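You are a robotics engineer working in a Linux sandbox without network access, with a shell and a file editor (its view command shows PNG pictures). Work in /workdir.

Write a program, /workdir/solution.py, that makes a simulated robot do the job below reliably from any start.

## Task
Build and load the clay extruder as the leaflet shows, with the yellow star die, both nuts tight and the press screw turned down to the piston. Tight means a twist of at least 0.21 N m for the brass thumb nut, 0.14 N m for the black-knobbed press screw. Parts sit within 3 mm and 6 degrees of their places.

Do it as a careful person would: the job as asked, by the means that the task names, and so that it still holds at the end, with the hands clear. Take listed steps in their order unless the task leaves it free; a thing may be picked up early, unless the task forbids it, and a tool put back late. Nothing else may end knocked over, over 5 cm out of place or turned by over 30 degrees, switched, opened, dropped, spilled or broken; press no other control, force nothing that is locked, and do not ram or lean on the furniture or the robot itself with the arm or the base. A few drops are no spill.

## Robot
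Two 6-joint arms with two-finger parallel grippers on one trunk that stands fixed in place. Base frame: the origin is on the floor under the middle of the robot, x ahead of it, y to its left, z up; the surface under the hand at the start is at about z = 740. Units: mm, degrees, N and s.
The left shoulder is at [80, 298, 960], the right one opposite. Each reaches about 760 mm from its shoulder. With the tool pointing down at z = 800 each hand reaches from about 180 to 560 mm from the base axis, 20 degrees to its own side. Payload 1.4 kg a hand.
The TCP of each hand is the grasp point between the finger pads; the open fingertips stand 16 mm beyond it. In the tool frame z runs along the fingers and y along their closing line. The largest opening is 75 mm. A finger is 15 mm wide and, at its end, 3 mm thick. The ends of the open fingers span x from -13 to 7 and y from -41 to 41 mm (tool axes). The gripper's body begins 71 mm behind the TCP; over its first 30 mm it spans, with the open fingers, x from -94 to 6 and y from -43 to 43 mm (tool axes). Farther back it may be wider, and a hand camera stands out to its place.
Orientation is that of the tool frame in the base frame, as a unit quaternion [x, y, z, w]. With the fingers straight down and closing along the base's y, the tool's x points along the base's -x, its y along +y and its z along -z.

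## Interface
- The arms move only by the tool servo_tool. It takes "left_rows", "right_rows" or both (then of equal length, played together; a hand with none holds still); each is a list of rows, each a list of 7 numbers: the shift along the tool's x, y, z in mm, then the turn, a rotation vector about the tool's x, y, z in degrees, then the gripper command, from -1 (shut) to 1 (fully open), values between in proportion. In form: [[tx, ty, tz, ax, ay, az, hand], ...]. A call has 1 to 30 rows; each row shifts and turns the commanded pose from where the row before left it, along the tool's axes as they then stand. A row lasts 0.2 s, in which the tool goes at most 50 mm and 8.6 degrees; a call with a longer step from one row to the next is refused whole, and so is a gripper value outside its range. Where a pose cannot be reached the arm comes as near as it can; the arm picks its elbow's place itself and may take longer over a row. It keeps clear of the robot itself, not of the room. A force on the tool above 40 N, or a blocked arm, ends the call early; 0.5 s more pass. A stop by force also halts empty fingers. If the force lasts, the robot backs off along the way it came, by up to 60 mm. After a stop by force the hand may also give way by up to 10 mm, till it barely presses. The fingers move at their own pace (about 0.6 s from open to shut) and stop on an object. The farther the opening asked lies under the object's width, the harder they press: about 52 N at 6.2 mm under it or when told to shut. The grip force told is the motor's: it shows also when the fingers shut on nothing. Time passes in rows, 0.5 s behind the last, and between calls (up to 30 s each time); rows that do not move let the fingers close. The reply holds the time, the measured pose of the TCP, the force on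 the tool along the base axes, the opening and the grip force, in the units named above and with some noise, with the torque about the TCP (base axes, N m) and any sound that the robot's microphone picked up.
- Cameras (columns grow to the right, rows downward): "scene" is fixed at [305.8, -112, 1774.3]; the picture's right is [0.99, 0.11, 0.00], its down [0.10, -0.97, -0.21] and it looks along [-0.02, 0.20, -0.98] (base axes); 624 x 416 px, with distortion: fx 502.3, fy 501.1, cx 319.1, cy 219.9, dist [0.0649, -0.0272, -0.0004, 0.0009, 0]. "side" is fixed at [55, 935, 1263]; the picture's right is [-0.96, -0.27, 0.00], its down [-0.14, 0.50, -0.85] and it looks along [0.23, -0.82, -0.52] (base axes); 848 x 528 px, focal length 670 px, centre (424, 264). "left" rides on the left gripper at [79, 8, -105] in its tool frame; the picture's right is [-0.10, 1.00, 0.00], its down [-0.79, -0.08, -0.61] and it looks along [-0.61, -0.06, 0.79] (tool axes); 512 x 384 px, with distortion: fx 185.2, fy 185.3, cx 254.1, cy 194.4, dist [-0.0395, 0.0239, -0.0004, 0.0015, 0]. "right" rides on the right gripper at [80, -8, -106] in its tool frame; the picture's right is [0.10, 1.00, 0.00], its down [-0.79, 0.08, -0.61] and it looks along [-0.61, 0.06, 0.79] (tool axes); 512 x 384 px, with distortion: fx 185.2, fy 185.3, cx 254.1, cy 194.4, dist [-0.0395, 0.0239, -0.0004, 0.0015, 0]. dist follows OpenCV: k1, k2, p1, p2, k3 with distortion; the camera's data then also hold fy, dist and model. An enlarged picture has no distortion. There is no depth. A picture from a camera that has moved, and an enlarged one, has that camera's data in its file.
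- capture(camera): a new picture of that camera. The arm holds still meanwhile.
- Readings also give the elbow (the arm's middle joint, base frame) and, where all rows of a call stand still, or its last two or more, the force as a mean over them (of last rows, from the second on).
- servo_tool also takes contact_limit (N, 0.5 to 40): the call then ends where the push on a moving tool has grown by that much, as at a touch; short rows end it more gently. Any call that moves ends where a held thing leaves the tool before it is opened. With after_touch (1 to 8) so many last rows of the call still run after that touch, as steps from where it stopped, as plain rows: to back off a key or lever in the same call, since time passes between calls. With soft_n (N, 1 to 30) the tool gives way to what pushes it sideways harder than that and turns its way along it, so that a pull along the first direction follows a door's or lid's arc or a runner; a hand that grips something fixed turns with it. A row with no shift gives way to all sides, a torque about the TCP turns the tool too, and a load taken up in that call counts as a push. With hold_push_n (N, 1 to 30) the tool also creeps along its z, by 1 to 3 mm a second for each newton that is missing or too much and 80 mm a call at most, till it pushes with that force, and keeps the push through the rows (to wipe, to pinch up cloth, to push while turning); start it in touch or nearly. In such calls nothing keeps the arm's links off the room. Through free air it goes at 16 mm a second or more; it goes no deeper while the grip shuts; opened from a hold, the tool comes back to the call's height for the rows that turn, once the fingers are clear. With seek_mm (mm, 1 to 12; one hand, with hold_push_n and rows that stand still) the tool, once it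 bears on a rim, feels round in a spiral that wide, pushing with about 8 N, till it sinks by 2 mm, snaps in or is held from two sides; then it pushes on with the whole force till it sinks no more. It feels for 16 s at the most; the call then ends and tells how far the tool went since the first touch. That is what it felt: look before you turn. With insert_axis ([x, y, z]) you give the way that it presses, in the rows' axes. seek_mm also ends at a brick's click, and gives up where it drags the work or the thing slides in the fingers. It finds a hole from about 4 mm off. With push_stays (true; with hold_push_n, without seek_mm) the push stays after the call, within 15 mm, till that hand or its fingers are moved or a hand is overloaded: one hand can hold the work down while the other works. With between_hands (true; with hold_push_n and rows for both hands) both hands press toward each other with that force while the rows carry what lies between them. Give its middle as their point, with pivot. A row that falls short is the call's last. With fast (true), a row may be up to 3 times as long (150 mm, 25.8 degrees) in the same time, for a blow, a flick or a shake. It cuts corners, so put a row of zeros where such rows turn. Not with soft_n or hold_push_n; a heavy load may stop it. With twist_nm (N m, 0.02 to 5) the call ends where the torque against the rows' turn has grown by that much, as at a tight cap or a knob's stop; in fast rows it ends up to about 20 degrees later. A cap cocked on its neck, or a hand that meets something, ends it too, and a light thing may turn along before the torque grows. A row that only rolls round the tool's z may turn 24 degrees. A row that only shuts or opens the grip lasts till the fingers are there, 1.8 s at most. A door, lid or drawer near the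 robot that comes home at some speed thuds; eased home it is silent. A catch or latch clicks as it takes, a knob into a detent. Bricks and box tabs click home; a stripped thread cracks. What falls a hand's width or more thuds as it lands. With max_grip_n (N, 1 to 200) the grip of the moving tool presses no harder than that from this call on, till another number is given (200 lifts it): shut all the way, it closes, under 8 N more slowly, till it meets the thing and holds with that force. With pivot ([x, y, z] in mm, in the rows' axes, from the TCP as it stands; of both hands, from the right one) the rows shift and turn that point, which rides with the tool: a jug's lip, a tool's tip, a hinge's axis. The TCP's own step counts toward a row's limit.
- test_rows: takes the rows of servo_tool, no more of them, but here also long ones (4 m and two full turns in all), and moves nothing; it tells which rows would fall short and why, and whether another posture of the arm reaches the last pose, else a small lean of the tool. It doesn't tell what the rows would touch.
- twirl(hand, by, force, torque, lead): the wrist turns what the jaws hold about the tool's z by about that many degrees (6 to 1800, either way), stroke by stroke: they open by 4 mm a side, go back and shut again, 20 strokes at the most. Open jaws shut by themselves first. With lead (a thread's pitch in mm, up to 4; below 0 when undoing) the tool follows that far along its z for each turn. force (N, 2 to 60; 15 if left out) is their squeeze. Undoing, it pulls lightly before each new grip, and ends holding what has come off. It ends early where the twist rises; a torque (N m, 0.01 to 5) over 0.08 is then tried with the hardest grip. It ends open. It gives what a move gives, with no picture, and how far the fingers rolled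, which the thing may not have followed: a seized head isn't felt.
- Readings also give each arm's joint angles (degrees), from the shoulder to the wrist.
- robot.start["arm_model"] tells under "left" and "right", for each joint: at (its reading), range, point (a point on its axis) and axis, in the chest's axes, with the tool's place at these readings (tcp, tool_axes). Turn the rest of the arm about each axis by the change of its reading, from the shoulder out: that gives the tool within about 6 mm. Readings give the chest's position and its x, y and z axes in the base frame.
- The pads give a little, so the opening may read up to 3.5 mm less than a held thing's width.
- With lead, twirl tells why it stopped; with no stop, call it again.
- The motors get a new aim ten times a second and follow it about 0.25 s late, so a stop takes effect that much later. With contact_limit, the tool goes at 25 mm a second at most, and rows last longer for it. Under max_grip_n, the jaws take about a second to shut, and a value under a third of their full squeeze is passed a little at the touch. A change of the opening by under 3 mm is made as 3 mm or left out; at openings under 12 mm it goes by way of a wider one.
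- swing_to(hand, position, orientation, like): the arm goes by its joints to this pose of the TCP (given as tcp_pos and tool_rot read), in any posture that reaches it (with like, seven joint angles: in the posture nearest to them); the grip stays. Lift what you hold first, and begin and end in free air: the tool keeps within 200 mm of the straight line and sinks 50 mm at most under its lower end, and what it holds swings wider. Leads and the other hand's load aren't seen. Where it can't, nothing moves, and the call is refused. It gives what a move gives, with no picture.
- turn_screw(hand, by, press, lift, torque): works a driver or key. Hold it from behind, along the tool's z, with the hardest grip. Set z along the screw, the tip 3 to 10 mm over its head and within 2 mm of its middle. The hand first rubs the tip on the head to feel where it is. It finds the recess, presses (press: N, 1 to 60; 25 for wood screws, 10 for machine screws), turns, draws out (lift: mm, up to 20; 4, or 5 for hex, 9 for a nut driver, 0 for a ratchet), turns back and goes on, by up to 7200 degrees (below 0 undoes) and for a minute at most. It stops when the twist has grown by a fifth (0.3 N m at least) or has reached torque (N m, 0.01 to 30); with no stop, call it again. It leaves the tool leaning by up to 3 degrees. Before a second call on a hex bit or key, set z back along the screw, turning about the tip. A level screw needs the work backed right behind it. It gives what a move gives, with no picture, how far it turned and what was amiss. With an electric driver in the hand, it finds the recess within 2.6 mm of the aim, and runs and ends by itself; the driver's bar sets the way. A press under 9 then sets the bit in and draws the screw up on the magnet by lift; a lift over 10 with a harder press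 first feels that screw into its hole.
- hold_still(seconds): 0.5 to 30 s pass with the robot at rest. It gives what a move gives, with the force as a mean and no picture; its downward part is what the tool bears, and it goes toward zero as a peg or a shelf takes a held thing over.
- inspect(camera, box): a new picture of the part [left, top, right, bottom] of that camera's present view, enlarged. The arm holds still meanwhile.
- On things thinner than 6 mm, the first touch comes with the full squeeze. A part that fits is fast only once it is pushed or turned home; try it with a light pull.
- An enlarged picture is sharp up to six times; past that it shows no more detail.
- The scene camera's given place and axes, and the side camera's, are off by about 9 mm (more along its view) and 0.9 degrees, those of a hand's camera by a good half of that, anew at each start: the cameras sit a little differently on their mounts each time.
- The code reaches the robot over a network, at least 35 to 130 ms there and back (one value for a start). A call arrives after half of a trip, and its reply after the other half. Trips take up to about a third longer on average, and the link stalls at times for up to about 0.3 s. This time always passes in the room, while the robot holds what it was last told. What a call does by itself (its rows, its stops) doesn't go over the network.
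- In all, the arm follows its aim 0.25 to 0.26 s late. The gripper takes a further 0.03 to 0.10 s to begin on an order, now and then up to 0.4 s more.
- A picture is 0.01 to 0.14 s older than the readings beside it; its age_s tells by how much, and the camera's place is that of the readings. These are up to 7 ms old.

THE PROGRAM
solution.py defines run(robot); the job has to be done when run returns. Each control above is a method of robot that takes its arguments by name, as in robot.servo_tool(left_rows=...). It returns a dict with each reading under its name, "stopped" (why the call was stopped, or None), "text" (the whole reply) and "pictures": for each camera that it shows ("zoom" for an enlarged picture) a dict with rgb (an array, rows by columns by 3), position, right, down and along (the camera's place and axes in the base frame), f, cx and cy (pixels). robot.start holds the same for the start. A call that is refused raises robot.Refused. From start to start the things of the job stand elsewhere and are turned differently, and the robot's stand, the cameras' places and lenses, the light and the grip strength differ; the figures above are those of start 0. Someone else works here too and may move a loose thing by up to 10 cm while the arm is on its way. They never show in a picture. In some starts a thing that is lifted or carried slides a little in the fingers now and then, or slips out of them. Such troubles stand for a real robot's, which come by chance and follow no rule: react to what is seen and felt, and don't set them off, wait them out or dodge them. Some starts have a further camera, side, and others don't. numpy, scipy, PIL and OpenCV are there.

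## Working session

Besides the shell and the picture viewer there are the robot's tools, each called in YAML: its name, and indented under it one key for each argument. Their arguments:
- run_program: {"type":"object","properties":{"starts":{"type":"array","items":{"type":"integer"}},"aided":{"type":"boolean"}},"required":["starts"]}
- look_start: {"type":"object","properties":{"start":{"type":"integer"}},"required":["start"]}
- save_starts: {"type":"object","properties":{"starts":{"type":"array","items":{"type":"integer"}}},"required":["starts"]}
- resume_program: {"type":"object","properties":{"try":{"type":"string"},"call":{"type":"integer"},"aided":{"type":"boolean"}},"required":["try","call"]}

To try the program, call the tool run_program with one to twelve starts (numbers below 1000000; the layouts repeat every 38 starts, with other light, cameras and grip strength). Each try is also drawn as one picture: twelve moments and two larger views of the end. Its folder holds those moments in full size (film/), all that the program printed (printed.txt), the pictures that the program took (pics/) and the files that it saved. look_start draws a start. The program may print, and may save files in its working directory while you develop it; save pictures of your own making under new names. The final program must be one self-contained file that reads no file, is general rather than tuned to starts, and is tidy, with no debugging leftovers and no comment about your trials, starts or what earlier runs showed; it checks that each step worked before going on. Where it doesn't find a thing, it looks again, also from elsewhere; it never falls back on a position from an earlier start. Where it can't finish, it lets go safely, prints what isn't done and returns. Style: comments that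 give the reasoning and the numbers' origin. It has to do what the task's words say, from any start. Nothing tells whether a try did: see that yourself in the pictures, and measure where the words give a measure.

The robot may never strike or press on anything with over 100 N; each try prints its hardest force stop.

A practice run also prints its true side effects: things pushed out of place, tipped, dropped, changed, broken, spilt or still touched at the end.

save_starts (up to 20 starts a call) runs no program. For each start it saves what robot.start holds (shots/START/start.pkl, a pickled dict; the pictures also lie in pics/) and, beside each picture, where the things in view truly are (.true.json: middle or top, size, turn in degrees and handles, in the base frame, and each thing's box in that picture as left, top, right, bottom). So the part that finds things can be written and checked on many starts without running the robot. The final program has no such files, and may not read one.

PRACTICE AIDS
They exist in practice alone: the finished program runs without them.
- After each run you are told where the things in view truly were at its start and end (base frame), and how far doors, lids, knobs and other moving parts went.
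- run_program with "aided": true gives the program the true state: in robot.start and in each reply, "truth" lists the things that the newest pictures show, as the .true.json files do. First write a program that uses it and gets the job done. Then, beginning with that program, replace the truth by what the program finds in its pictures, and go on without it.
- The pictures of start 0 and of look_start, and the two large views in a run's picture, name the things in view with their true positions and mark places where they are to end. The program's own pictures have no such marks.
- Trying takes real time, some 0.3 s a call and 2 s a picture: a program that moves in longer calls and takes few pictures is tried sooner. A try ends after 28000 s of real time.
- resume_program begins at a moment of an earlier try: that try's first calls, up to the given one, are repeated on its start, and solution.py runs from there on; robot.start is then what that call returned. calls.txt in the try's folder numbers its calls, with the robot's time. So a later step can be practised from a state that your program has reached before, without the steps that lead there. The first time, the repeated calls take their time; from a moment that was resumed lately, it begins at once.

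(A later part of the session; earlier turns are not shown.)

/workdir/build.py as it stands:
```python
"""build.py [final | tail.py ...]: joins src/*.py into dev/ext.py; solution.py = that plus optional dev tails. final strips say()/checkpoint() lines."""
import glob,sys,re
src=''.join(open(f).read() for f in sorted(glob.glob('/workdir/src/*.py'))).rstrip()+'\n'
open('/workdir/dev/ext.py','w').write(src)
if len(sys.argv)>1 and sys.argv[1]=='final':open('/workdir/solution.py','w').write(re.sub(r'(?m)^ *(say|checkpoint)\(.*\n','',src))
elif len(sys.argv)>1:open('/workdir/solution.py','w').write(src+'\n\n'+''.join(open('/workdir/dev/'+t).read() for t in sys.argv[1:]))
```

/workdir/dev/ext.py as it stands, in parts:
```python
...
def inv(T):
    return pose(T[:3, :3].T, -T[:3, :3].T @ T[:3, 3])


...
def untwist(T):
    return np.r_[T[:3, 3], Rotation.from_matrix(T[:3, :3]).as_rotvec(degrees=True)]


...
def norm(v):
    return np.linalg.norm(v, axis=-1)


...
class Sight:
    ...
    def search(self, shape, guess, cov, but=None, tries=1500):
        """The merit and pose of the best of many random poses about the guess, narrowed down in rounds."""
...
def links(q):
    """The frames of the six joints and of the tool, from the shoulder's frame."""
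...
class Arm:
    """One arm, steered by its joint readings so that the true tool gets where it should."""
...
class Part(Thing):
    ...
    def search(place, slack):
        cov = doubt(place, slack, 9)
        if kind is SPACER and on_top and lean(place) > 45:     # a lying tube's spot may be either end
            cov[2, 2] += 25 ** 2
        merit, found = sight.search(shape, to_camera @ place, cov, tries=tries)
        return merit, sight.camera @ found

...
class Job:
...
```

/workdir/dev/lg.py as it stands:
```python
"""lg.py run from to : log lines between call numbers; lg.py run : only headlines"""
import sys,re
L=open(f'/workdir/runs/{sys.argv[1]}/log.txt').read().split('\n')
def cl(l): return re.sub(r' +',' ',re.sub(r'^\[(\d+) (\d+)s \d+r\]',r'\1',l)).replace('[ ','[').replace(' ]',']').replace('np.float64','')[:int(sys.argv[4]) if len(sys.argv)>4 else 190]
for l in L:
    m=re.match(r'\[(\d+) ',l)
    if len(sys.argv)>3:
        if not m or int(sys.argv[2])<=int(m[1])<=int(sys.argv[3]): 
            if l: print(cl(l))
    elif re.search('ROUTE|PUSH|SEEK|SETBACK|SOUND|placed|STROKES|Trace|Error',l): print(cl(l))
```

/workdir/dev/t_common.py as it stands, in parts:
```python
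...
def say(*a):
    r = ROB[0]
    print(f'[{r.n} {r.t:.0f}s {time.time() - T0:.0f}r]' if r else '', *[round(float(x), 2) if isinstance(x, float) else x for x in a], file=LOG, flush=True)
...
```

run_program:
  starts: [4,6,7,11,14,17,47,39,41,48,54,56]

```text
start 4: the program ran to its end; ended at 1633 s after 954 calls; force stops 0; side effects: none; picture: runs/036_start4/film.png
truly, at the start (base frame, mm): white catch tile middle [293.0, 155.0, 758.0], turned -90.0 degrees; silver die holder middle [288.0, 316.0, 758.0], turned 83.0 degrees; yellow star die middle [530.0, 160.0, 758.0], turned 162.0 degrees; aluminium barrel middle [393.0, 235.0, 782.0], turned -90.0 degrees; terracotta clay slug middle [560.0, 361.0, 760.0], turned -7.0 degrees; black piston middle [367.0, 417.0, 764.0], turned -70.0 degrees; steel spacer tube middle [488.0, 230.0, 789.0], turned -90.0 degrees; steel spacer tube middle [488.0, 300.0, 789.0], turned -90.0 degrees; red yoke middle [422.0, -90.0, 759.0], turned -158.0 degrees; brass thumb nut middle [436.0, -200.0, 759.0], turned 79.0 degrees; brass thumb nut middle [273.0, -224.0, 759.0], turned 31.0 degrees; black-knobbed press screw middle [537.0, -5.0, 761.0], turned -16.0 degrees; green strip die middle [288.0, -85.0, 758.0], turned -90.0 degrees; blue coil die middle [288.0, 75.0, 758.0], turned -90.0 degrees; extruder parts board middle [388.0, 70.0, 761.0], turned -90.0 degrees; red extruder stand middle [433.0, 70.0, 827.0], turned -90.0 degrees
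truly, at the end (base frame, mm): white catch tile middle [433.0, 71.0, 767.0], turned 0.0 degrees; silver die holder middle [432.0, 71.0, 800.0], turned -90.0 degrees; yellow star die middle [432.0, 71.0, 808.0], turned 176.0 degrees; aluminium barrel middle [432.0, 72.0, 836.0], turned -150.0 degrees; terracotta clay slug middle [433.0, 71.0, 835.0], turned -38.0 degrees; black piston middle [432.0, 72.0, 867.0], turned -116.0 degrees; steel spacer tube middle [433.0, 128.0, 843.0], turned -100.0 degrees; steel spacer tube middle [432.0, 14.0, 843.0], turned -135.0 degrees; red yoke middle [432.0, 70.0, 888.0], turned -90.0 degrees; brass thumb nut middle [432.0, 128.0, 898.0], turned 109.0 degrees; brass thumb nut middle [432.0, 14.0, 898.0], turned -7.0 degrees; black-knobbed press screw middle [432.0, 70.0, 915.0], turned -154.0 degrees

start 6: the program ran to its end; ended at 662 s after 476 calls; force stops 0; side effects: ex yoke is still touched; picture: runs/036_start6/film.png
truly, at the start (base frame, mm): white catch tile middle [393.0, 155.0, 758.0], turned -90.0 degrees; silver die holder middle [398.0, 290.0, 758.0], turned -90.0 degrees; yellow star die middle [364.0, -161.0, 758.0], turned 172.0 degrees; aluminium barrel middle [509.0, 237.0, 782.0], turned 134.0 degrees; terracotta clay slug middle [470.0, 486.0, 760.0], turned -173.0 degrees; black piston middle [418.0, 407.0, 764.0], turned -117.0 degrees; steel spacer tube middle [588.0, 230.0, 789.0], turned -90.0 degrees; steel spacer tube middle [588.0, 300.0, 789.0], turned -90.0 degrees; red yoke middle [493.0, -121.0, 759.0], turned -89.0 degrees; brass thumb nut middle [397.0, -255.0, 759.0], turned -17.0 degrees; brass thumb nut middle [551.0, -189.0, 759.0], turned 10.0 degrees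; black-knobbed press screw middle [570.0, -80.0, 767.0], turned -25.0 degrees; green strip die middle [388.0, -85.0, 758.0], turned -90.0 degrees
truly, at the end (base frame, mm): white catch tile middle [533.0, 70.0, 767.0], turned -90.0 degrees; silver die holder middle [533.0, 71.0, 800.0], turned -90.0 degrees; yellow star die middle [533.0, 70.0, 808.0], turned -128.0 degrees; aluminium barrel middle [532.0, 70.0, 836.0], turned 87.0 degrees; terracotta clay slug middle [532.0, 69.0, 835.0], turned 123.0 degrees; black piston middle [532.0, 71.0, 867.0], turned -162.0 degrees; steel spacer tube middle [534.0, 127.0, 843.0], turned -100.0 degrees; steel spacer tube middle [533.0, 13.0, 843.0], turned -120.0 degrees; red yoke middle [420.0, -211.0, 823.0], turned 135.0 degrees; brass thumb nut middle [397.0, -255.0, 759.0], turned -17.0 degrees; brass thumb nut middle [551.0, -189.0, 759.0], turned 10.0 degrees; black-knobbed press screw middle [573.0, -76.0, 767.0], turned 21.0 degrees; green strip die middle [388.0, -85.0, 758.0], turned -90.0 degrees; blue coil die middle [388.0, 75.0, 758.0], turned -90.0 degrees; extruder parts board middle [488.0, 70.0, 761.0], turned -90.0 degrees; red extruder stand middle [533.0, 70.0, 827.0], turned -90.0 degrees
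Setback with the yoke: the left arm was stopped: stopped in row 8 (left hand): the arm was blocked; the commanded pose is now the measured one.
Setback with the yoke: the left arm was stopped: stopped in row 8 (left hand): the arm was blocked; the commanded pose is now the measured one.
Setback with the yoke: the left arm was stopped: stopped in row 5 (left hand): the arm was blocked; the commanded pose is now the measured one.
Setback with the yoke: the left arm was stopped: stopped in row 4 (left hand): the arm was blocked; the commanded pose is now the measured one.
Setback with the yoke: the left arm was stopped: stopped in row 5 (left hand): the arm was blocked; the commanded pose is now the measured one.
Setback with the yoke: something is in the left hand's way.
Setback with the yoke: something is in the left hand's way.
Setback with the yoke: something is in the left hand's way.
Setback with the yoke: something is in the left hand's way.
Setback with the yoke: something is in the left hand's way.
Setback while clearing the hands: something is in the left hand's way.
Setback while clearing the hands: something is in the left hand's way.
Setback while clearing the hands: something is in the left hand's way.
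Not done: yoke, thumb nut, thumb nut, press screw

start 7: the program ran to its end; ended at 1843 s after 1090 calls; force stops 0; side effects: none; picture: runs/036_start7/film.png
truly, at the start (base frame, mm): white catch tile middle [393.0, 155.0, 758.0], turned -90.0 degrees; silver die holder middle [398.0, 327.0, 758.0], turned -111.0 degrees; yellow star die middle [388.0, -5.0, 758.0], turned -90.0 degrees; aluminium barrel middle [520.0, 246.0, 782.0], turned 107.0 degrees; terracotta clay slug middle [387.0, 492.0, 759.0], turned 4.0 degrees; black piston middle [615.0, 406.0, 764.0], turned -115.0 degrees; steel spacer tube middle [588.0, 230.0, 789.0], turned -90.0 degrees; steel spacer tube middle [588.0, 300.0, 789.0], turned -90.0 degrees; red yoke middle [453.0, -150.0, 759.0], turned 87.0 degrees; brass thumb nut middle [388.0, -170.0, 759.0], turned -90.0 degrees; brass thumb nut middle [545.0, -250.0, 759.0], turned -36.0 degrees; black-knobbed press screw middle [631.0, -141.0, 767.0], turned 92.0 degrees; green strip die middle [388.0, -85.0, 758.0], turned -90.0 degrees
truly, at the end (base frame, mm): white catch tile middle [531.0, 72.0, 767.0], turned -90.0 degrees; silver die holder middle [530.0, 71.0, 800.0], turned 90.0 degrees; yellow star die middle [529.0, 71.0, 808.0], turned -45.0 degrees; aluminium barrel middle [529.0, 71.0, 836.0], turned 107.0 degrees; terracotta clay slug middle [530.0, 71.0, 835.0], turned -67.0 degrees; black piston middle [529.0, 71.0, 867.0], turned -160.0 degrees; steel spacer tube middle [531.0, 128.0, 843.0], turned -85.0 degrees; steel spacer tube middle [531.0, 14.0, 843.0], turned -120.0 degrees; red yoke middle [531.0, 70.0, 888.0], turned 90.0 degrees; brass thumb nut middle [531.0, 128.0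, 898.0], turned -42.0 degrees; brass thumb nut middle [531.0, 14.0, 898.0], turned -26.0 degrees; black-knobbed press screw middle [531.0, 70.0, 915.0], turned 125.0 degrees
Setback with the press screw: the right hand is caught.
Setback with the press screw: the right arm was stopped: stopped in row 5 (right hand): the held thing left the tool; the commanded pose is now the measured one.

start 11: the program ran to its end; ended at 1855 s after 1127 calls; force stops 0; side effects: none; picture: runs/036_start11/film.png
truly, at the start (base frame, mm): white catch tile middle [376.0, 158.0, 758.0], turned 167.0 degrees; silver die holder middle [417.0, 456.0, 757.0], turned 9.0 degrees; yellow star die middle [531.0, -73.0, 758.0], turned 25.0 degrees; aluminium barrel middle [443.0, 235.0, 782.0], turned -90.0 degrees; terracotta clay slug middle [400.0, 323.0, 772.0], turned -169.0 degrees; black piston middle [555.0, 373.0, 764.0], turned 84.0 degrees; steel spacer tube middle [538.0, 230.0, 789.0], turned -90.0 degrees; steel spacer tube middle [538.0, 300.0, 789.0], turned -90.0 degrees; red yoke middle [423.0, -145.0, 759.0], turned -90.0 degrees; brass thumb nut middle [345.0, -289.0, 759.0], turned -121.0 degrees; brass thumb nut middle [516.0, -207.0, 759.0], turned 144.0 degrees; black-knobbed press screw middle [572.0, 129.0, 767.0], turned -122.0 degrees; green strip die middle [338.0, -85.0, 758.0], turned -90.0 degrees; blue coil die middle [338.0, 75.0, 758.0], turned -90.0 degrees; extruder parts board middle [438.0, 70.0, 761.0], turned -90.0 degrees; red extruder stand middle [483.0, 70.0, 827.0], turned -90.0 degrees
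truly, at the end (base frame, mm): white catch tile middle [480.0, 71.0, 767.0], turned 178.0 degrees; silver die holder middle [480.0, 70.0, 800.0], turned -92.0 degrees; yellow star die middle [480.0, 70.0, 808.0], turned -51.0 degrees; aluminium barrel middle [480.0, 69.0, 836.0], turned -134.0 degrees; terracotta clay slug middle [480.0, 68.0, 835.0], turned 157.0 degrees; black piston middle [480.0, 69.0, 867.0], turned 51.0 degrees; steel spacer tube middle [482.0, 126.0, 843.0], turned -102.0 degrees; steel spacer tube middle [479.0, 13.0, 843.0], turned -122.0 degrees; red yoke middle [481.0, 71.0, 888.0], turned -91.0 degrees; brass thumb nut middle [479.0, 13.0, 898.0], turned -155.0 degrees; brass thumb nut middle [482.0, 127.0, 898.0], turned 173.0 degrees; black-knobbed press screw middle [481.0, 71.0, 915.0], turned 93.0 degrees
Setback with the thumb nut: the thumb nut does not get tight.

start 14: the program ran to its end; ended at 1973 s after 1169 calls; force stops 0; side effects: none; picture: runs/036_start14/film.png
truly, at the start (base frame, mm): white catch tile middle [407.0, 223.0, 758.0], turned -37.0 degrees; silver die holder middle [396.0, 386.0, 758.0], turned 105.0 degrees; yellow star die middle [424.0, 34.0, 758.0], turned -144.0 degrees; aluminium barrel middle [493.0, 285.0, 782.0], turned -90.0 degrees; terracotta clay slug middle [486.0, 546.0, 759.0], turned -175.0 degrees; black piston middle [664.0, 388.0, 752.0], turned -65.0 degrees; steel spacer tube middle [588.0, 280.0, 789.0], turned -90.0 degrees; steel spacer tube middle [588.0, 350.0, 789.0], turned -90.0 degrees; red yoke middle [473.0, -95.0, 759.0], turned -90.0 degrees; brass thumb nut middle [556.0, -156.0, 759.0], turned 55.0 degrees; brass thumb nut middle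 [421.0, -175.0, 759.0], turned 5.0 degrees; black-knobbed press screw middle [689.0, -94.0, 755.0], turned -100.0 degrees; green strip die middle [388.0, -35.0, 758.0], turned -90.0 degrees; blue coil die middle [388.0, 125.0, 758.0], turned -90.0 degrees; extruder parts board middle [488.0, 120.0, 761.0], turned -90.0 degrees; red extruder stand middle [533.0, 120.0, 827.0], turned -90.0 degrees
truly, at the end (base frame, mm): white catch tile middle [539.0, 118.0, 767.0], turned 17.0 degrees; silver die holder middle [538.0, 118.0, 800.0], turned 108.0 degrees; yellow star die middle [538.0, 118.0, 808.0], turned -96.0 degrees; aluminium barrel middle [537.0, 118.0, 836.0], turned -73.0 degrees; terracotta clay slug middle [538.0, 119.0, 835.0], turned -117.0 degrees; black piston middle [537.0, 118.0, 867.0], turned -77.0 degrees; steel spacer tube middle [521.0, 172.0, 843.0], turned -88.0 degrees; steel spacer tube middle [557.0, 64.0, 843.0], turned -102.0 degrees; red yoke middle [539.0, 118.0, 888.0], turned -72.0 degrees; brass thumb nut middle [522.0, 172.0, 898.0], turned 55.0 degrees; brass thumb nut middle [556.0, 64.0, 898.0], turned 12.0 degrees; black-knobbed press screw middle [539.0, 118.0, 915.0], turned -88.0 degrees
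Setback with the white tile: the white tile does not sit right.
Setback with the press screw: the right arm was stopped: stopped in row 4 (right hand): the held thing left the tool; the commanded pose is now the measured one.

start 17: the program ran to its end; ended at 1740 s after 1007 calls; force stops 0; side effects: none; picture: runs/036_start17/film.png
truly, at the start (base frame, mm): white catch tile middle [296.0, 87.0, 758.0], turned -40.0 degrees; silver die holder middle [270.0, 303.0, 758.0], turned 80.0 degrees; yellow star die middle [333.0, -106.0, 758.0], turned 58.0 degrees; aluminium barrel middle [393.0, 135.0, 782.0], turned -90.0 degrees; terracotta clay slug middle [520.0, 274.0, 772.0], turned 6.0 degrees; black piston middle [447.0, 275.0, 764.0], turned 19.0 degrees; steel spacer tube middle [488.0, 130.0, 789.0], turned -90.0 degrees; steel spacer tube middle [488.0, 200.0, 789.0], turned -90.0 degrees; red yoke middle [406.0, -245.0, 759.0], turned -94.0 degrees; brass thumb nut middle [258.0, -270.0, 759.0], turned -120.0 degrees; brass thumb nut middle [515.0, -293.0, 759.0], turned -176.0 degrees; black-knobbed press screw middle [579.0, -285.0, 755.0], turned 91.0 degrees; blue coil die middle [288.0, -25.0, 758.0], turned -90.0 degrees; green strip die middle [288.0, -185.0, 758.0], turned -90.0 degrees; extruder parts board middle [388.0, -30.0, 761.0], turned -90.0 degrees; red extruder stand middle [433.0, -30.0, 827.0], turned -90.0 degrees
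truly, at the end (base frame, mm): white catch tile middle [432.0, -31.0, 767.0], turned -91.0 degrees; silver die holder middle [431.0, -30.0, 800.0], turned -91.0 degrees; yellow star die middle [431.0, -30.0, 808.0], turned 27.0 degrees; aluminium barrel middle [430.0, -30.0, 836.0], turned -150.0 degrees; terracotta clay slug middle [429.0, -29.0, 835.0], turned -38.0 degrees; black piston middle [431.0, -30.0, 867.0], turned -12.0 degrees; steel spacer tube middle [432.0, 27.0, 843.0], turned -102.0 degrees; steel spacer tube middle [430.0, -87.0, 843.0], turned -116.0 degrees; red yoke middle [431.0, -30.0, 888.0], turned -92.0 degrees; brass thumb nut middle [430.0, -87.0, 898.0], turned -157.0 degrees; brass thumb nut middle [433.0, 27.0, 898.0], turned -152.0 degrees; black-knobbed press screw middle [431.0, -30.0, 915.0], turned 33.0 degrees
Setback with the barrel: the barrel is not where it was.
Setback with the piston: the piston is not to be seen.

start 47: the program ran to its end; ended at 1568 s after 893 calls; force stops 0; side effects: none; picture: runs/036_start47/film.png
truly, at the start (base frame, mm): white catch tile middle [324.0, 198.0, 758.0], turned 37.0 degrees; silver die holder middle [278.0, 321.0, 758.0], turned -126.0 degrees; yellow star die middle [537.0, 15.0, 758.0], turned 105.0 degrees; aluminium barrel middle [393.0, 285.0, 782.0], turned -90.0 degrees; terracotta clay slug middle [456.0, 441.0, 772.0], turned -165.0 degrees; black piston middle [381.0, 488.0, 764.0], turned 83.0 degrees; steel spacer tube middle [488.0, 280.0, 789.0], turned -90.0 degrees; steel spacer tube middle [488.0, 350.0, 789.0], turned -90.0 degrees; red yoke middle [363.0, -108.0, 759.0], turned 87.0 degrees; brass thumb nut middle [461.0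, -185.0, 759.0], turned 4.0 degrees; brass thumb nut middle [260.0, -168.0, 759.0], turned -172.0 degrees; black-knobbed press screw middle [529.0, -80.0, 767.0], turned 106.0 degrees; green strip die middle [288.0, -35.0, 758.0], turned -90.0 degrees; blue coil die middle [288.0, 125.0, 758.0], turned -90.0 degrees; red extruder stand middle [433.0, 120.0, 827.0], turned -90.0 degrees; extruder parts board middle [388.0, 120.0, 761.0], turned -90.0 degrees
truly, at the end (base frame, mm): white catch tile middle [431.0, 123.0, 767.0], turned 90.0 degrees; silver die holder middle [430.0, 123.0, 800.0], turned 90.0 degrees; yellow star die middle [431.0, 123.0, 808.0], turned 165.0 degrees; aluminium barrel middle [431.0, 123.0, 836.0], turned -164.0 degrees; terracotta clay slug middle [431.0, 122.0, 835.0], turned 151.0 degrees; black piston middle [430.0, 123.0, 867.0], turned 24.0 degrees; steel spacer tube middle [431.0, 180.0, 843.0], turned -105.0 degrees; steel spacer tube middle [431.0, 66.0, 843.0], turned -120.0 degrees; red yoke middle [431.0, 123.0, 888.0], turned 90.0 degrees; brass thumb nut middle [430.0, 180.0, 898.0], turned 32.0 degrees; brass thumb nut middle [431.0, 66.0, 898.0], turned -132.0 degrees; black-knobbed press screw middle [431.0, 123.0, 915.0], turned -131.0 degrees

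start 39: the program ran to its end; ended at 1772 s after 986 calls; force stops 0; side effects: none; picture: runs/036_start39/film.png
truly, at the start (base frame, mm): white catch tile middle [320.0, 128.0, 758.0], turned -124.0 degrees; silver die holder middle [379.0, 319.0, 758.0], turned 34.0 degrees; yellow star die middle [351.0, -54.0, 758.0], turned -113.0 degrees; aluminium barrel middle [479.0, 199.0, 782.0], turned 176.0 degrees; terracotta clay slug middle [430.0, 431.0, 760.0], turned 108.0 degrees; black piston middle [520.0, 329.0, 764.0], turned -56.0 degrees; steel spacer tube middle [538.0, 180.0, 789.0], turned -90.0 degrees; steel spacer tube middle [538.0, 250.0, 789.0], turned -90.0 degrees; red yoke middle [423.0, -195.0, 759.0], turned -90.0 degrees; brass thumb nut middle [364.0, -371.0, 750.0], turned 150.0 degrees; brass thumb nut middle [321.0, -306.0, 759.0], turned -148.0 degrees; black-knobbed press screw middle [612.0, -67.0, 755.0], turned 13.0 degrees; green strip die middle [338.0, -135.0, 758.0], turned -90.0 degrees; blue coil die middle [338.0, 25.0, 758.0], turned -90.0 degrees; extruder parts board middle [438.0, 20.0, 761.0], turned -90.0 degrees; red extruder stand middle [483.0, 20.0, 827.0], turned -90.0 degrees
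truly, at the end (base frame, mm): white catch tile middle [483.0, 19.0, 767.0], turned -91.0 degrees; silver die holder middle [482.0, 20.0, 800.0], turned -90.0 degrees; yellow star die middle [482.0, 21.0, 808.0], turned -70.0 degrees; aluminium barrel middle [481.0, 21.0, 836.0], turned 78.0 degrees; terracotta clay slug middle [481.0, 20.0, 835.0], turned 68.0 degrees; black piston middle [480.0, 21.0, 867.0], turned -87.0 degrees; steel spacer tube middle [483.0, 76.0, 843.0], turned -100.0 degrees; steel spacer tube middle [482.0, -38.0, 843.0], turned -127.0 degrees; red yoke middle [482.0, 19.0, 888.0], turned -91.0 degrees; brass thumb nut middle [482.0, -38.0, 898.0], turned -136.0 degrees; brass thumb nut middle [483.0, 76.0, 898.0], turned -163.0 degrees; black-knobbed press screw middle [482.0, 19.0, 915.0], turned -12.0 degrees
Setback with the barrel: the left arm was stopped: stopped in row 6 (left hand): the held thing left the tool; the commanded pose is now the measured one.

start 41: the program ran to its end; ended at 1650 s after 928 calls; force stops 0; side effects: none; picture: runs/036_start41/film.png
truly, at the start (base frame, mm): white catch tile middle [299.0, -2.0, 758.0], turned -83.0 degrees; silver die holder middle [315.0, 461.0, 757.0], turned -107.0 degrees; yellow star die middle [536.0, 51.0, 758.0], turned -40.0 degrees; aluminium barrel middle [291.0, 218.0, 782.0], turned 130.0 degrees; terracotta clay slug middle [441.0, 339.0, 772.0], turned -52.0 degrees; black piston middle [564.0, 324.0, 752.0], turned 10.0 degrees; steel spacer tube middle [488.0, 230.0, 789.0], turned -90.0 degrees; steel spacer tube middle [488.0, 300.0, 789.0], turned -90.0 degrees; red yoke middle [348.0, -128.0, 759.0], turned -89.0 degrees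; brass thumb nut middle [473.0, -239.0, 759.0], turned 45.0 degrees; brass thumb nut middle [319.0, -295.0, 759.0], turned -9.0 degrees; black-knobbed press screw middle [471.0, -68.0, 767.0], turned 165.0 degrees; green strip die middle [288.0, -85.0, 758.0], turned -90.0 degrees; blue coil die middle [288.0, 75.0, 758.0], turned -90.0 degrees; extruder parts board middle [388.0, 70.0, 761.0], turned -90.0 degrees; red extruder stand middle [433.0, 70.0, 827.0], turned -90.0 degrees
truly, at the end (base frame, mm): white catch tile middle [436.0, 70.0, 767.0], turned 0.0 degrees; silver die holder middle [435.0, 71.0, 800.0], turned 90.0 degrees; yellow star die middle [434.0, 70.0, 808.0], turned -38.0 degrees; aluminium barrel middle [434.0, 70.0, 836.0], turned 87.0 degrees; terracotta clay slug middle [434.0, 70.0, 835.0], turned -86.0 degrees; black piston middle [435.0, 70.0, 867.0], turned -20.0 degrees; steel spacer tube middle [435.0, 127.0, 843.0], turned -100.0 degrees; steel spacer tube middle [435.0, 13.0, 843.0], turned -135.0 degrees; red yoke middle [436.0, 70.0, 888.0], turned -90.0 degrees; brass thumb nut middle [435.0, 127.0, 898.0], turned 86.0 degrees; brass thumb nut middle [436.0, 13.0, 898.0], turned 15.0 degrees; black-knobbed press screw middle [436.0, 70.0, 915.0], turned 161.0 degrees
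Setback with the yellow star die: the yellow star die is not to be seen.

start 48: the program ran to its end; ended at 1617 s after 930 calls; force stops 0; side effects: none; picture: runs/036_start48/film.png
truly, at the start (base frame, mm): white catch tile middle [321.0, 55.0, 758.0], turned 150.0 degrees; silver die holder middle [291.0, 224.0, 758.0], turned -113.0 degrees; yellow star die middle [524.0, -164.0, 758.0], turned -58.0 degrees; aluminium barrel middle [393.0, 135.0, 782.0], turned -90.0 degrees; terracotta clay slug middle [456.0, 307.0, 772.0], turned 106.0 degrees; black piston middle [551.0, 257.0, 759.0], turned 21.0 degrees; steel spacer tube middle [488.0, 130.0, 789.0], turned -90.0 degrees; steel spacer tube middle [488.0, 200.0, 789.0], turned -90.0 degrees; red yoke middle [373.0, -245.0, 759.0], turned -90.0 degrees; brass thumb nut middle [301.0, -281.0, 759.0], turned 86.0 degrees; brass thumb nut middle [320.0, -346.0, 759.0], turned -126.0 degrees; black-knobbed press screw middle [429.0, -159.0, 767.0], turned 146.0 degrees; blue coil die middle [288.0, -25.0, 758.0], turned -90.0 degrees; green strip die middle [288.0, -185.0, 758.0], turned -90.0 degrees; red extruder stand middle [433.0, -30.0, 827.0], turned -90.0 degrees; extruder parts board middle [388.0, -30.0, 761.0], turned -90.0 degrees
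truly, at the end (base frame, mm): white catch tile middle [434.0, -30.0, 767.0], turned 90.0 degrees; silver die holder middle [434.0, -31.0, 800.0], turned -90.0 degrees; yellow star die middle [433.0, -31.0, 808.0], turned -78.0 degrees; aluminium barrel middle [433.0, -31.0, 836.0], turned -74.0 degrees; terracotta clay slug middle [432.0, -32.0, 835.0], turned 56.0 degrees; black piston middle [433.0, -31.0, 867.0], turned -30.0 degrees; steel spacer tube middle [434.0, 27.0, 843.0], turned -96.0 degrees; steel spacer tube middle [433.0, -87.0, 843.0], turned -112.0 degrees; red yoke middle [434.0, -29.0, 888.0], turned -91.0 degrees; brass thumb nut middle [434.0, 27.0, 898.0], turned 82.0 degrees; brass thumb nut middle [433.0, -87.0, 898.0], turned -88.0 degrees; black-knobbed press screw middle [434.0, -29.0, 915.0], turned -172.0 degrees

start 54: the program ran to its end; ended at 1671 s after 918 calls; force stops 0; side effects: none; picture: runs/036_start54/film.png
truly, at the start (base frame, mm): white catch tile middle [393.0, 255.0, 758.0], turned -90.0 degrees; silver die holder middle [367.0, 379.0, 758.0], turned 64.0 degrees; yellow star die middle [359.0, 90.0, 758.0], turned 10.0 degrees; aluminium barrel middle [493.0, 335.0, 782.0], turned -90.0 degrees; terracotta clay slug middle [515.0, 480.0, 772.0], turned -160.0 degrees; black piston middle [459.0, 561.0, 759.0], turned 30.0 degrees; steel spacer tube middle [588.0, 330.0, 789.0], turned -90.0 degrees; steel spacer tube middle [588.0, 400.0, 789.0], turned -90.0 degrees; red yoke middle [454.0, -46.0, 759.0], turned -180.0 degrees; brass thumb nut middle [384.0, -224.0, 754.0], turned 3.0 degrees; brass thumb nut middle [491.0, -144.0, 759.0], turned -81.0 degrees; black-knobbed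 press screw middle [458.0, 37.0, 767.0], turned -107.0 degrees; green strip die middle [388.0, 15.0, 758.0], turned -90.0 degrees; blue coil die middle [388.0, 175.0, 758.0], turned -90.0 degrees; extruder parts board middle [488.0, 170.0, 761.0], turned -90.0 degrees; red extruder stand middle [533.0, 170.0, 827.0], turned -90.0 degrees
truly, at the end (base frame, mm): white catch tile middle [531.0, 169.0, 767.0], turned -91.0 degrees; silver die holder middle [532.0, 169.0, 800.0], turned -91.0 degrees; yellow star die middle [531.0, 170.0, 808.0], turned 42.0 degrees; aluminium barrel middle [530.0, 170.0, 836.0], turned -151.0 degrees; terracotta clay slug middle [531.0, 170.0, 835.0], turned 170.0 degrees; black piston middle [530.0, 171.0, 867.0], turned -41.0 degrees; steel spacer tube middle [532.0, 226.0, 843.0], turned -106.0 degrees; steel spacer tube middle [531.0, 112.0, 843.0], turned -125.0 degrees; red yoke middle [531.0, 170.0, 888.0], turned 89.0 degrees; brass thumb nut middle [531.0, 112.0, 898.0], turned -169.0 degrees; brass thumb nut middle [532.0, 226.0, 898.0], turned -55.0 degrees; black-knobbed press screw middle [531.0, 170.0, 915.0], turned -169.0 degrees

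start 56: the program ran to its end; ended at 1869 s after 1057 calls; force stops 0; side effects: none; picture: runs/036_start56/film.png
truly, at the start (base frame, mm): white catch tile middle [293.0, 255.0, 758.0], turned -90.0 degrees; silver die holder middle [287.0, 422.0, 758.0], turned -171.0 degrees; yellow star die middle [319.0, 86.0, 758.0], turned 139.0 degrees; aluminium barrel middle [393.0, 335.0, 782.0], turned -90.0 degrees; terracotta clay slug middle [372.0, 591.0, 759.0], turned 2.0 degrees; black piston middle [557.0, 459.0, 752.0], turned 165.0 degrees; steel spacer tube middle [488.0, 330.0, 789.0], turned -90.0 degrees; steel spacer tube middle [488.0, 400.0, 789.0], turned -90.0 degrees; red yoke middle [413.0, -15.0, 759.0], turned 94.0 degrees; brass thumb nut middle [294.0, -200.0, 759.0], turned -24.0 degrees; brass thumb nut middle [328.0, -108.0, 759.0], turned -53.0 degrees; black-knobbed press screw middle [534.0, 44.0, 760.0], turned 70.0 degrees; green strip die middle [288.0, 15.0, 758.0], turned -90.0 degrees; blue coil die middle [288.0, 175.0, 758.0], turned -90.0 degrees; extruder parts board middle [388.0, 170.0, 761.0], turned -90.0 degrees; red extruder stand middle [433.0, 170.0, 827.0], turned -90.0 degrees
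truly, at the end (base frame, mm): white catch tile middle [434.0, 172.0, 767.0], turned -1.0 degrees; silver die holder middle [433.0, 173.0, 800.0], turned 89.0 degrees; yellow star die middle [432.0, 172.0, 808.0], turned 168.0 degrees; aluminium barrel middle [432.0, 172.0, 836.0], turned 178.0 degrees; terracotta clay slug middle [431.0, 171.0, 835.0], turned 43.0 degrees; black piston middle [433.0, 172.0, 867.0], turned 134.0 degrees; steel spacer tube middle [434.0, 228.0, 843.0], turned -129.0 degrees; steel spacer tube middle [432.0, 115.0, 843.0], turned -127.0 degrees; red yoke middle [433.0, 171.0, 888.0], turned 89.0 degrees; brass thumb nut middle [432.0, 115.0, 898.0], turned -14.0 degrees; brass thumb nut middle [434.0, 229.0, 898.0], turned -13.0 degrees; black-knobbed press screw middle [433.0, 171.0, 915.0], turned 92.0 degrees
Setback with the yoke: the yoke does not go in.
Setback with the press screw: the press screw does not catch its thread.
Setback with the press screw: the press screw does not catch its thread.
```

```bash
cd /workdir; rm -rf /tmp/src_036; cp -r src /tmp/src_036; python3 dev/lg.py 036_start6 | tail -22 | cut -c1-170
```

```text
216 ROUTE barrel left 1.72 55 [-3.83 0. 51.92 0. -22.5 0.] [-1.16 3.67 106.52] True
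258 placed barrel 67.0 0.76 368.8 [-0.12 0.71 -0.58 -0.17 -0.05 -60.05]
263 ROUTE clay slug left 4.39 38 [-3.83 0. 40.92 0. -22.5 0.] [-2.26 1.54 133.68] True
299 placed clay slug 50.2 0.52 70.0 [0.41 -1.62 0.53 -0.06 -0.99 -29.71]
303 ROUTE piston left 4.29 38.6 [-3.83 0. 30.42 0. -22.5 0.] [-2.45 1.99 132.8] True
337 placed piston 51.8 0.56 154.4 [-0.49 0.39 -0.01 0.07 -0.28 -30.31]
340 ROUTE spacer left 1.91 15.6 [-3.83 0. 64.92 0. -22.5 0.] [-2.75 57.49 119.11] True
377 placed spacer 28.1 0.66 176.0 [-0.04 -0.26 0.98 -0.28 0.29 -15.05]
382 ROUTE spacer left 2.68 15.6 [-5. 0. 64.75 0. -30. 0.] [-4.03 -53.92 119.15] True
415 placed spacer 29.0 0.65 176.0 [0.01 -0.21 0.71 -0.19 0.04 -29.89]
420 ROUTE yoke right 0.57 36 [-0. 0. 17.7 0. -0. 0.] [-120. -270. 17.7] False
443 ROUTE yoke left 3.21 36 [-25. 0. 18.75 0. -30. 0.] [0.68 25.16 147.23] True
458 SETBACK the left arm was stopped: stopped in row 8 (left hand): the arm was blocked; the commanded pose is now the measured one
459 SETBACK the left arm was stopped: stopped in row 8 (left hand): the arm was blocked; the commanded pose is now the measured one
460 SETBACK the left arm was stopped: stopped in row 5 (left hand): the arm was blocked; the commanded pose is now the measured one
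461 SETBACK the left arm was stopped: stopped in row 4 (left hand): the arm was blocked; the commanded pose is now the measured one
462 SETBACK the left arm was stopped: stopped in row 5 (left hand): the arm was blocked; the commanded pose is now the measured one
463 SETBACK something is in the left hand's way
466 SETBACK something is in the left hand's way
469 SETBACK something is in the left hand's way
472 SETBACK something is in the left hand's way
473 SETBACK something is in the left hand's way
```

```bash
cd /workdir && python3 dev/lg.py 036_start6 416 476 220 | grep -v change; ls runs/036_start6/film runs/036_start6/*.pkl
```

```text
418 CHECKPOINT spacer
420 ROUTE yoke right 0.57 36 [-0. 0. 17.7 0. -0. 0.] [-120. -270. 17.7] False
422 measure yoke 0.78 212.6 [-0.28 1.65 -0.08] 0.21
424 settled 1 [1.12 0.11 2.3 0.27 0.29 -0.22]
427 settled 1 [-0.8 1.29 -0.11 0.58 0.16 0.01]
428 gripped 36 35.6 [-0.92 1.21 0.1 -0.36 -0.49 -0.01]
433 hand 35.6 0.57 0.71 [1.41 0.36 4.82 -0.13 -2.15 0.39] foot [0.74 0.39 4.77]
435 hand 35.6 0.48 0.69 [1.35 0.36 4.92 -0.14 -2.2 0.39] foot [0.66 0.4 4.86]
443 ROUTE yoke left 3.21 36 [-25. 0. 18.75 0. -30. 0.] [0.68 25.16 147.23] True
447 measure yoke 0.79 213.1 [0.43 -0.29 0.46] 0.33
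453 settled 5 [0.04 -0.44 1.7 0.13 0.67 -0.1]
456 settled 1 [1.2 0.54 0.55 -0.01 0.27 -0.06]
457 gripped 36 35.6 [-1.39 0.26 0.18 -0.01 0.27 0.07]
458 TEXT stopped in row 8 (left hand): the arm was blocked; the commanded pose is now the measured one
458 SETBACK the left arm was stopped: stopped in row 8 (left hand): the arm was blocked; the commanded pose is now the measured one
459 SETBACK the left arm was stopped: stopped in row 8 (left hand): the arm was blocked; the commanded pose is now the measured one
460 SETBACK the left arm was stopped: stopped in row 5 (left hand): the arm was blocked; the commanded pose is now the measured one
461 SETBACK the left arm was stopped: stopped in row 4 (left hand): the arm was blocked; the commanded pose is now the measured one
462 SETBACK the left arm was stopped: stopped in row 5 (left hand): the arm was blocked; the commanded pose is now the measured one
463 BLOCKED goal [-58.12 57.8 -34.43 -60.43 5.61 11.79] q [-58.01 57.87 -36.72 -60.91 5.9 11.5] command [-58.03 56.29 -38.68 -60.95 5.83 11.61] lag [-0.28 -0.73 -2.59 0.38 -0.12 -0.28 0.34 1.78 -0.79 1.23 0.4 0.08]
463 SETBACK something is in the left hand's way
465 hand 35.6 0.75 0.75 [-0.44 0.38 -0.05 -0.12 -0.05 0.05] foot [-0.46 0.42 -0.06]
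466 BLOCKED goal [-58.23 57.33 -32.38 -62.42 5.53 11.89] q [-58.13 57.88 -35.56 -61.97 5.8 11.61] command [-58.27 56.2 -36.62 -62.62 5.49 11.83] lag [-0.29 -0.54 -2.54 0.63 -0.24 -0.26 0.33 1.97 -0.74 1.48 0.28 0.1]
466 SETBACK something is in the left hand's way
468 hand 35.6 0.75 0.75 [-0.38 0.38 -0.05 -0.18 -0.01 0.06] foot [0.07 0.03 0.]
469 BLOCKED goal [-58.24 57.41 -32.12 -62.79 5.46 11.89] q [-58.25 57.9 -36.13 -62.14 5.92 11.59] command [-58.36 56.48 -36.61 -62.83 5.31 11.87] lag [-0.32 -0.33 -2.61 0.78 -0.35 -0.22 0.3 2.18 -0.99 2.03 0.17 0.14]
469 SETBACK something is in the left hand's way
471 hand 35.6 0.75 0.75 [-0.38 0.38 -0.05 -0.17 -0.01 0.06] foot [0. -0. 0.01]
472 BLOCKED goal [-58.17 57.32 -32.27 -62.52 5.45 11.89] q [-58.14 57.86 -35.99 -61.78 5.72 11.6] command [-58.23 56.63 -36.78 -62.43 5.24 11.89] lag [-0.34 -0.1 -2.61 0.93 -0.45 -0.2 0.28 2.41 -1.02 2.58 0.07 0.16]
472 SETBACK something is in the left hand's way
473 BLOCKED goal [-58.16 57.7 -34.46 -60.47 5.51 11.82] q [-58.19 57.79 -37.33 -59.23 5.71 11.58] command [-58.12 57.53 -38.97 -58.78 5.34 11.78] lag [-0.34 -0.1 -2.61 0.93 -0.45 -0.2 0.28 2.41 -1.02 2.58 0.07 0.16]
473 SETBACK something is in the left hand's way
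474 BLOCKED goal [-58.09 57.77 -34.5 -60.4 5.54 11.81] q [-57.93 57.81 -37.52 -59.92 5.59 11.51] command [-57.95 58.1 -38.99 -60.37 5.39 11.77] lag [-0.34 -0.1 -2.61 0.93 -0.45 -0.2 0.28 2.41 -1.02 2.58 0.07 0.16]
475 BLOCKED goal [-58.14 57.82 -34.49 -60.46 5.57 11.81] q [-58.09 57.89 -37.61 -59.9 5.69 11.58] command [-58.26 58.22 -38.99 -60.3 5.53 11.81] lag [-0.34 -0.1 -2.61 0.93 -0.45 -0.2 0.28 2.41 -1.02 2.58 0.07 0.16]
476 BLOCKED goal [-58.2 57.82 -34.49 -60.46 5.58 11.81] q [-58.21 57.91 -37.71 -59.81 5.7 11.61] command [-58.24 57.96 -38.98 -60.3 5.47 11.77] lag [-0.34 -0.1 -2.61 0.93 -0.45 -0.2 0.28 2.41 -1.02 2.58 0.07 0.16]
476 END
runs/036_start6/ck_109.pkl
runs/036_start6/ck_168.pkl
runs/036_start6/ck_214.pkl
runs/036_start6/ck_261.pkl
runs/036_start6/ck_301.pkl
runs/036_start6/ck_338.pkl
runs/036_start6/ck_380.pkl
runs/036_start6/ck_418.pkl
runs/036_start6/ck_64.pkl
runs/036_start6/sv_122.pkl
runs/036_start6/sv_15.pkl

runs/036_start6/film:
00_0s.png
01_36s.png
02_72s.png
03_99s.png
04_124s.png
05_163s.png
06_219s.png
07_279s.png
08_345s.png
09_426s.png
10_554s.png
11_662s.png
```

```bash
cd /workdir && cat > dev/t_x.py <<'EOF'

_send = Arm.send
def send_dbg(self, commands, **o):
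    before, c0 = self.q.copy(), self.command.copy()
    try: _send(self, commands, **o)
    except Setback as e:
        m = re.search(r'row (\d+)', str(e)); k = int(m[1]) if m else 0
        for j in range(len(commands)):
            d = untwist(inv(links(self.q)[6]) @ links(commands[j])[6]); d0 = untwist(inv(links(before)[6]) @ links(commands[j])[6])
            say('      row', j + 1, '*' * (j + 1 == k), 'vs end', norm(d[:3]), norm(d[3:]), 'vs before', norm(d0[:3]), norm(d0[3:]))
        say('      q', before, '->', self.q, 'c', c0, '->', commands[-1]); raise
    d = untwist(inv(links(self.q)[6]) @ links(self.command)[6])
    say('      sent', self.name, len(commands), 'trail', self.trail, norm(d[:3]), norm(d[3:]), 'lagmean', self.lag.mean(0), np.array(self.reply['ft_force']))
Arm.send = send_dbg
N = [0]
_rec = Job.recover
def rec(self, keep):
    N[0] += 1
    if N[0] > 2: raise KeyboardInterrupt
    _rec(self, keep)
Job.recover = rec
_run2 = run
def run(robot):
    try: _run2(robot)
    except KeyboardInterrupt: pass
LAST = 9
EOF
echo /workdir/runs/036_start6/ck_418.pkl > dev/resume.txt; python3 build.py t_common.py t_run.py t_x.py
```

```text
(no output)
```

resume_program:
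  try: "036_start6"
  call: 418

```text
start 6: the program ran to its end; ended at 694 s after 81 calls; force stops 0; side effects: none; picture: runs/037_start6/film.png
truly, at the start (base frame, mm): white catch tile middle [393.0, 155.0, 758.0], turned -90.0 degrees; silver die holder middle [398.0, 290.0, 758.0], turned -90.0 degrees; yellow star die middle [364.0, -161.0, 758.0], turned 172.0 degrees; aluminium barrel middle [509.0, 237.0, 782.0], turned 134.0 degrees; terracotta clay slug middle [470.0, 486.0, 760.0], turned -173.0 degrees; black piston middle [418.0, 407.0, 764.0], turned -117.0 degrees; steel spacer tube middle [588.0, 230.0, 789.0], turned -90.0 degrees; steel spacer tube middle [588.0, 300.0, 789.0], turned -90.0 degrees; red yoke middle [493.0, -121.0, 759.0], turned -89.0 degrees; brass thumb nut middle [397.0, -255.0, 759.0], turned -17.0 degrees; brass thumb nut middle [551.0, -189.0, 759.0], turned 10.0 degrees; black-knobbed press screw middle [570.0, -80.0, 767.0], turned -25.0 degrees; green strip die middle [388.0, -85.0, 758.0], turned -90.0 degrees
truly, at the end (base frame, mm): white catch tile middle [533.0, 70.0, 767.0], turned -90.0 degrees; silver die holder middle [533.0, 71.0, 800.0], turned -90.0 degrees; yellow star die middle [533.0, 70.0, 808.0], turned -128.0 degrees; aluminium barrel middle [532.0, 70.0, 836.0], turned 87.0 degrees; terracotta clay slug middle [533.0, 69.0, 835.0], turned 123.0 degrees; black piston middle [532.0, 71.0, 867.0], turned -162.0 degrees; steel spacer tube middle [534.0, 127.0, 843.0], turned -100.0 degrees; steel spacer tube middle [533.0, 13.0, 843.0], turned -120.0 degrees; red yoke middle [533.0, 70.0, 888.0], turned 90.0 degrees; brass thumb nut middle [397.0, -255.0,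 759.0], turned -17.0 degrees; brass thumb nut middle [551.0, -189.0, 759.0], turned 10.0 degrees; black-knobbed press screw middle [573.0, -76.0, 767.0], turned 21.0 degrees
Not done: thumb nut, thumb nut, press screw
```

```bash
cd /workdir && python3 dev/lg.py 037_start6 440 480 200 | grep -v change
```

```text
440 sent right 4 trail [0.12 1.56 1.64 -1.11 -0.75 0.02] 18.48 2.23 lagmean [-0.08 0.11 -0.29 0.02 -0.05 -0.06] [0.4 -0.3 -6.2]
441 hand 35.6 0.49 0.69 [2.13 0.37 4.76 -0.08 -2.76 0.39] foot [1.23 0.4 4.79]
442 sent right 5 trail [0.29 0.07 0.81 -0.03 -1.49 -0.31] 6.98 1.74 lagmean [-0.09 0.21 -0.41 0.02 -0.06 -0.05] [-2.5 -0.4 -3.9]
443 sent right 4 trail [0.17 -0.02 -0.02 -0.11 -1.28 0.27] 2.89 1.37 lagmean [-0.13 0.14 -0.2 -0.13 -0.04 -0.1] [3.1 0.4 -2.8]
444 sent right 4 trail [0.08 -0.04 0.45 -0.3 -1.25 0.48] 4.45 1.38 lagmean [-0.12 0.14 -0.08 -0.24 -0.01 -0.12] [-0.4 -0.2 -2.4]
445 sent right 4 trail [0.01 -0.22 0.86 -0.12 -1.03 0.31] 5.94 1.19 lagmean [-0.12 0.15 -0.19 -0.23 0.02 -0.16] [-1. 0.3 -3.]
446 sent right 2 trail [0.12 -0.17 0.2 -0.06 -0.07 0.16] 0.93 0.29 lagmean [-0.12 0.15 -0.19 -0.23 0.02 -0.16] [1.5 0.3 -0.7]
447 sent right 1 trail [0.18 -0.18 0.21 -0.05 -0.15 0.14] 1.12 0.36 lagmean [-0.12 0.15 -0.19 -0.23 0.02 -0.16] [-0.3 0.7 -0.1]
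448 sent right 5 trail [0.09 1.18 0.37 -0.28 -0.28 -0.22] 9.79 1.32 lagmean [-0.12 0.15 -0.19 -0.23 0.02 -0.16] [-0.3 0.2 -1.9]
449 sent right 5 trail [0.12 1.01 0.41 -0.22 -0.25 -0.36] 8.7 1.26 lagmean [-0.11 -0.01 -0.12 -0.2 0.05 -0.12] [0.1 0.8 -1.3]
449 ROUTE yoke left 3.21 36 [-25. 0. 18.75 0. -30. 0.] [0.68 25.16 147.23] True
450 sent right 17 trail [0.91 0.46 -0.28 -0.5 0.14 -1.08] 6.13 0.45 lagmean [-0.12 -0.02 -0.1 -0.21 0.06 -0.07] [0.6 -1. 0.7]
452 sent left 34 trail [-0.1 -1.84 2.37 -1.5 -0.36 -0.02] 7.12 1.06 lagmean [-0.29 0.33 -0.6 0.03 -0.04 0.45] [-3.3 5.1 0.2]
453 measure yoke 0.79 213.1 [1.06 -0.35 0.49] 0.4
454 sent left 4 trail [-0.25 -1.66 1.45 -0.23 -0.55 0.22] 9.6 0.84 lagmean [-0.29 0.33 -0.6 0.03 -0.04 0.45] [0.2 0.6 0.7]
455 sent left 3 trail [-0.25 -0.51 0.78 -0.23 -0.42 0.27] 4.4 0.57 lagmean [-0.21 0.41 -0.79 0.3 0.05 0.32] [0.7 -1.7 -0.5]
456 sent left 1 trail [-0.34 -0.41 1. -0.27 -0.03 0.38] 4.98 0.38 lagmean [-0.15 0.44 -0.79 0.28 0.09 0.21] [2.1 -2. 0.2]
457 sent left 1 trail [-0.27 -0.38 1.13 -0.04 -0.1 0.4] 6.21 0.74 lagmean [-0.08 0.43 -0.84 0.28 0.07 0.1] [0.5 -1.8 -0.2]
458 sent left 3 trail [-0.01 0.85 0.95 -0.26 -0.52 0.52] 15.24 1.65 lagmean [-0.05 0.42 -0.91 0.31 0.08 0.01] [2.2 -3.2 -1.8]
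459 sent left 1 trail [-0.01 0.46 1.49 -0.53 -0.44 0.21] 14.5 1.49 lagmean [-0.03 0.35 -0.92 0.3 0.13 -0.08] [4.5 -6.2 -0.5]
459 settled 5 [1.95 0.93 1.31 0.03 0.23 0.16]
460 sent left 5 trail [-0.17 -1.69 2.27 -0.51 -0.24 0.11] 6.77 0.35 lagmean [-0.02 0.39 -1.07 0.36 0.19 -0.07] [-2.4 2.7 -0.6]
461 sent left 5 trail [-0.26 -2.14 1.8 -0.4 -0.23 0.19] 12.08 0.85 lagmean [0.02 0.44 -1.17 0.55 0.19 -0.09] [-0.9 1.3 2.4]
462 sent left 4 trail [-0.15 -0.64 1.3 -0.03 -0.35 0.13] 5.49 0.76 lagmean [0.04 0.62 -1.42 0.61 0.2 -0.11] [0.9 -2. 0.8]
462 settled 1 [1.8 0.74 0.22 -0.3 0.08 -0.09]
463 sent left 1 trail [-0.18 -0.64 1.52 -0.4 -0.43 0.14] 5.8 0.72 lagmean [0.07 0.63 -1.39 0.5 0.18 -0.12] [2.3 -2.5 1.]
463 gripped 36 35.6 [-1.76 0.33 0.79 0.28 0.14 -0.06]
464 sent left 8 trail [-0.1 1.91 2.82 1.93 -0.16 0.15] 48.82 6.65 lagmean [0.07 0.63 -1.39 0.5 0.18 -0.12] [1.6 -2.6 -4.6]
465 sent left 3 trail [-0.11 1.67 3.88 0.69 -0.05 0.09] 49.45 6.24 lagmean [0.06 0.8 -1.28 0.66 0.09 -0.12] [-1.1 4.3 -4.9]
466 sent left 4 trail [-0. 1.8 2.96 1.56 -0.18 0.06] 46.35 6.32 lagmean [0.07 0.96 -1.63 1.01 0.04 -0.13] [-1.1 1.8 -4.9]
467 sent left 20 trail [-0.04 0.25 1.45 0.72 1.66 0.07] 14.56 2.96 lagmean [0.04 0.99 -1.46 1.04 -0.01 -0.13] [0.9 -0.6 -2.6]
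468 hand 35.6 0.72 0.72 [-0.26 0.43 -0.21 0.15 0.14 0.23] foot [-0.19 0.3 -0.17]
470 stand 0.64 371.8 [5.36 0.29 2.2 0.46 -0.22 -0.49]
470 seat [5.14 0.24 2.06 0.48 -0.18 -0.28] off [0. 0.]
471 sent left 2 trail [0.08 2.47 -0.82 2.66 1.82 -0.42] 23.89 4.5 lagmean [0.04 0.99 -1.46 1.04 -0.01 -0.13] [3.6 -0.9 -1.9]
472 sent left 3 trail [0.16 0.37 2.7 0.21 1.62 -0.35] 22.1 3.53 lagmean [0.01 0.74 -1.11 0.69 -0.04 -0.01] [-0.7 0. -4.2]
473 sent left 3 trail [0.06 1.38 1.2 1.09 1.99 -0.22] 23.67 4.09 lagmean [-0.04 0.83 -1.36 0.87 -0. 0.08] [4.8 -1. -3.1]
474 sent left 4 trail [0.01 -0.61 2.86 -0.17 1.98 -0.23] 14.85 2.8 lagmean [-0.05 0.84 -1.11 0.79 -0.06 0.14] [2.1 -1. -2.7]
474 settled 4 [1.13 -0.18 -0.38 0.32 -0.91 0.16]
475 sent left 5 trail [0.18 2.66 1.09 1.95 1.06 -0.55] 34.99 5.55 lagmean [-0.05 0.92 -1.32 0.86 -0.1 0.18] [1.3 -0.8 -4.4]
475 press [0. 0. -6.5] [0 0 0] foot [-1.29 -0.51 -14.8] turn [-0.17 -1.38 0.09] [1.3 -0.8 -4.4]
476 sent left 5 trail [0.15 2.02 -0.04 3.27 0.82 -0.34] 26.17 5.16 lagmean [-0.05 0.92 -1.32 0.86 -0.1 0.18] [6.1 -1.1 3.3]
476 press [0. 0. -6.5] [0 0 0] foot [-1.04 -1.46 -1.86] turn [0.13 -0.74 0.02] [6.1 -1.1 3.3]
477 sent left 5 trail [0.13 -0.13 2.3 1.49 0.07 -0.1] 19.41 3.61 lagmean [-0.05 0.92 -1.32 0.86 -0.1 0.18] [-4.7 -0.1 -3.1]
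477 press [1.5 0.88 -1.] [0.3 0. -2.5] foot [-1.57 0.23 -2.1] turn [-0.01 -1.04 -0.19] [-4.7 -0.1 -3.1]
478 sent left 3 trail [0.23 0.63 1.16 2.2 0.25 0.02] 19.95 4.01 lagmean [-0.05 0.92 -1.32 0.86 -0.1 0.18] [1.1 0.1 1.5]
478 press [1.5 -0.14 -1.] [0.8 0. -2.5] foot [-0.96 -0.27 -1.96] turn [-0.3 -0.83 -0.24] [1.1 0.1 1.5]
479 sent left 3 trail [0.03 0.6 1.49 2.68 0.63 0.27] 24.02 4.95 lagmean [-0.05 0.92 -1.32 0.86 -0.1 0.18] [-4.8 1.4 -2.8]
479 press [1.5 0.16 -1.] [1.3 0. -2.5] foot [-1.74 -0.94 -2.79] turn [-0.48 -0.91 -0.18] [-4.8 1.4 -2.8]
480 sent left 3 trail [-0.13 0.54 1.67 3.44 0.83 0.37] 27.81 5.89 lagmean [-0.05 0.92 -1.32 0.86 -0.1 0.18] [-4. 1. -3.2]
480 press [1.5 0.56 -1.] [1.8 0. -2.5] foot [-1.63 -0.5 -3.04] turn [-0.53 -0.94 -0.18] [-4. 1. -3.2]
```

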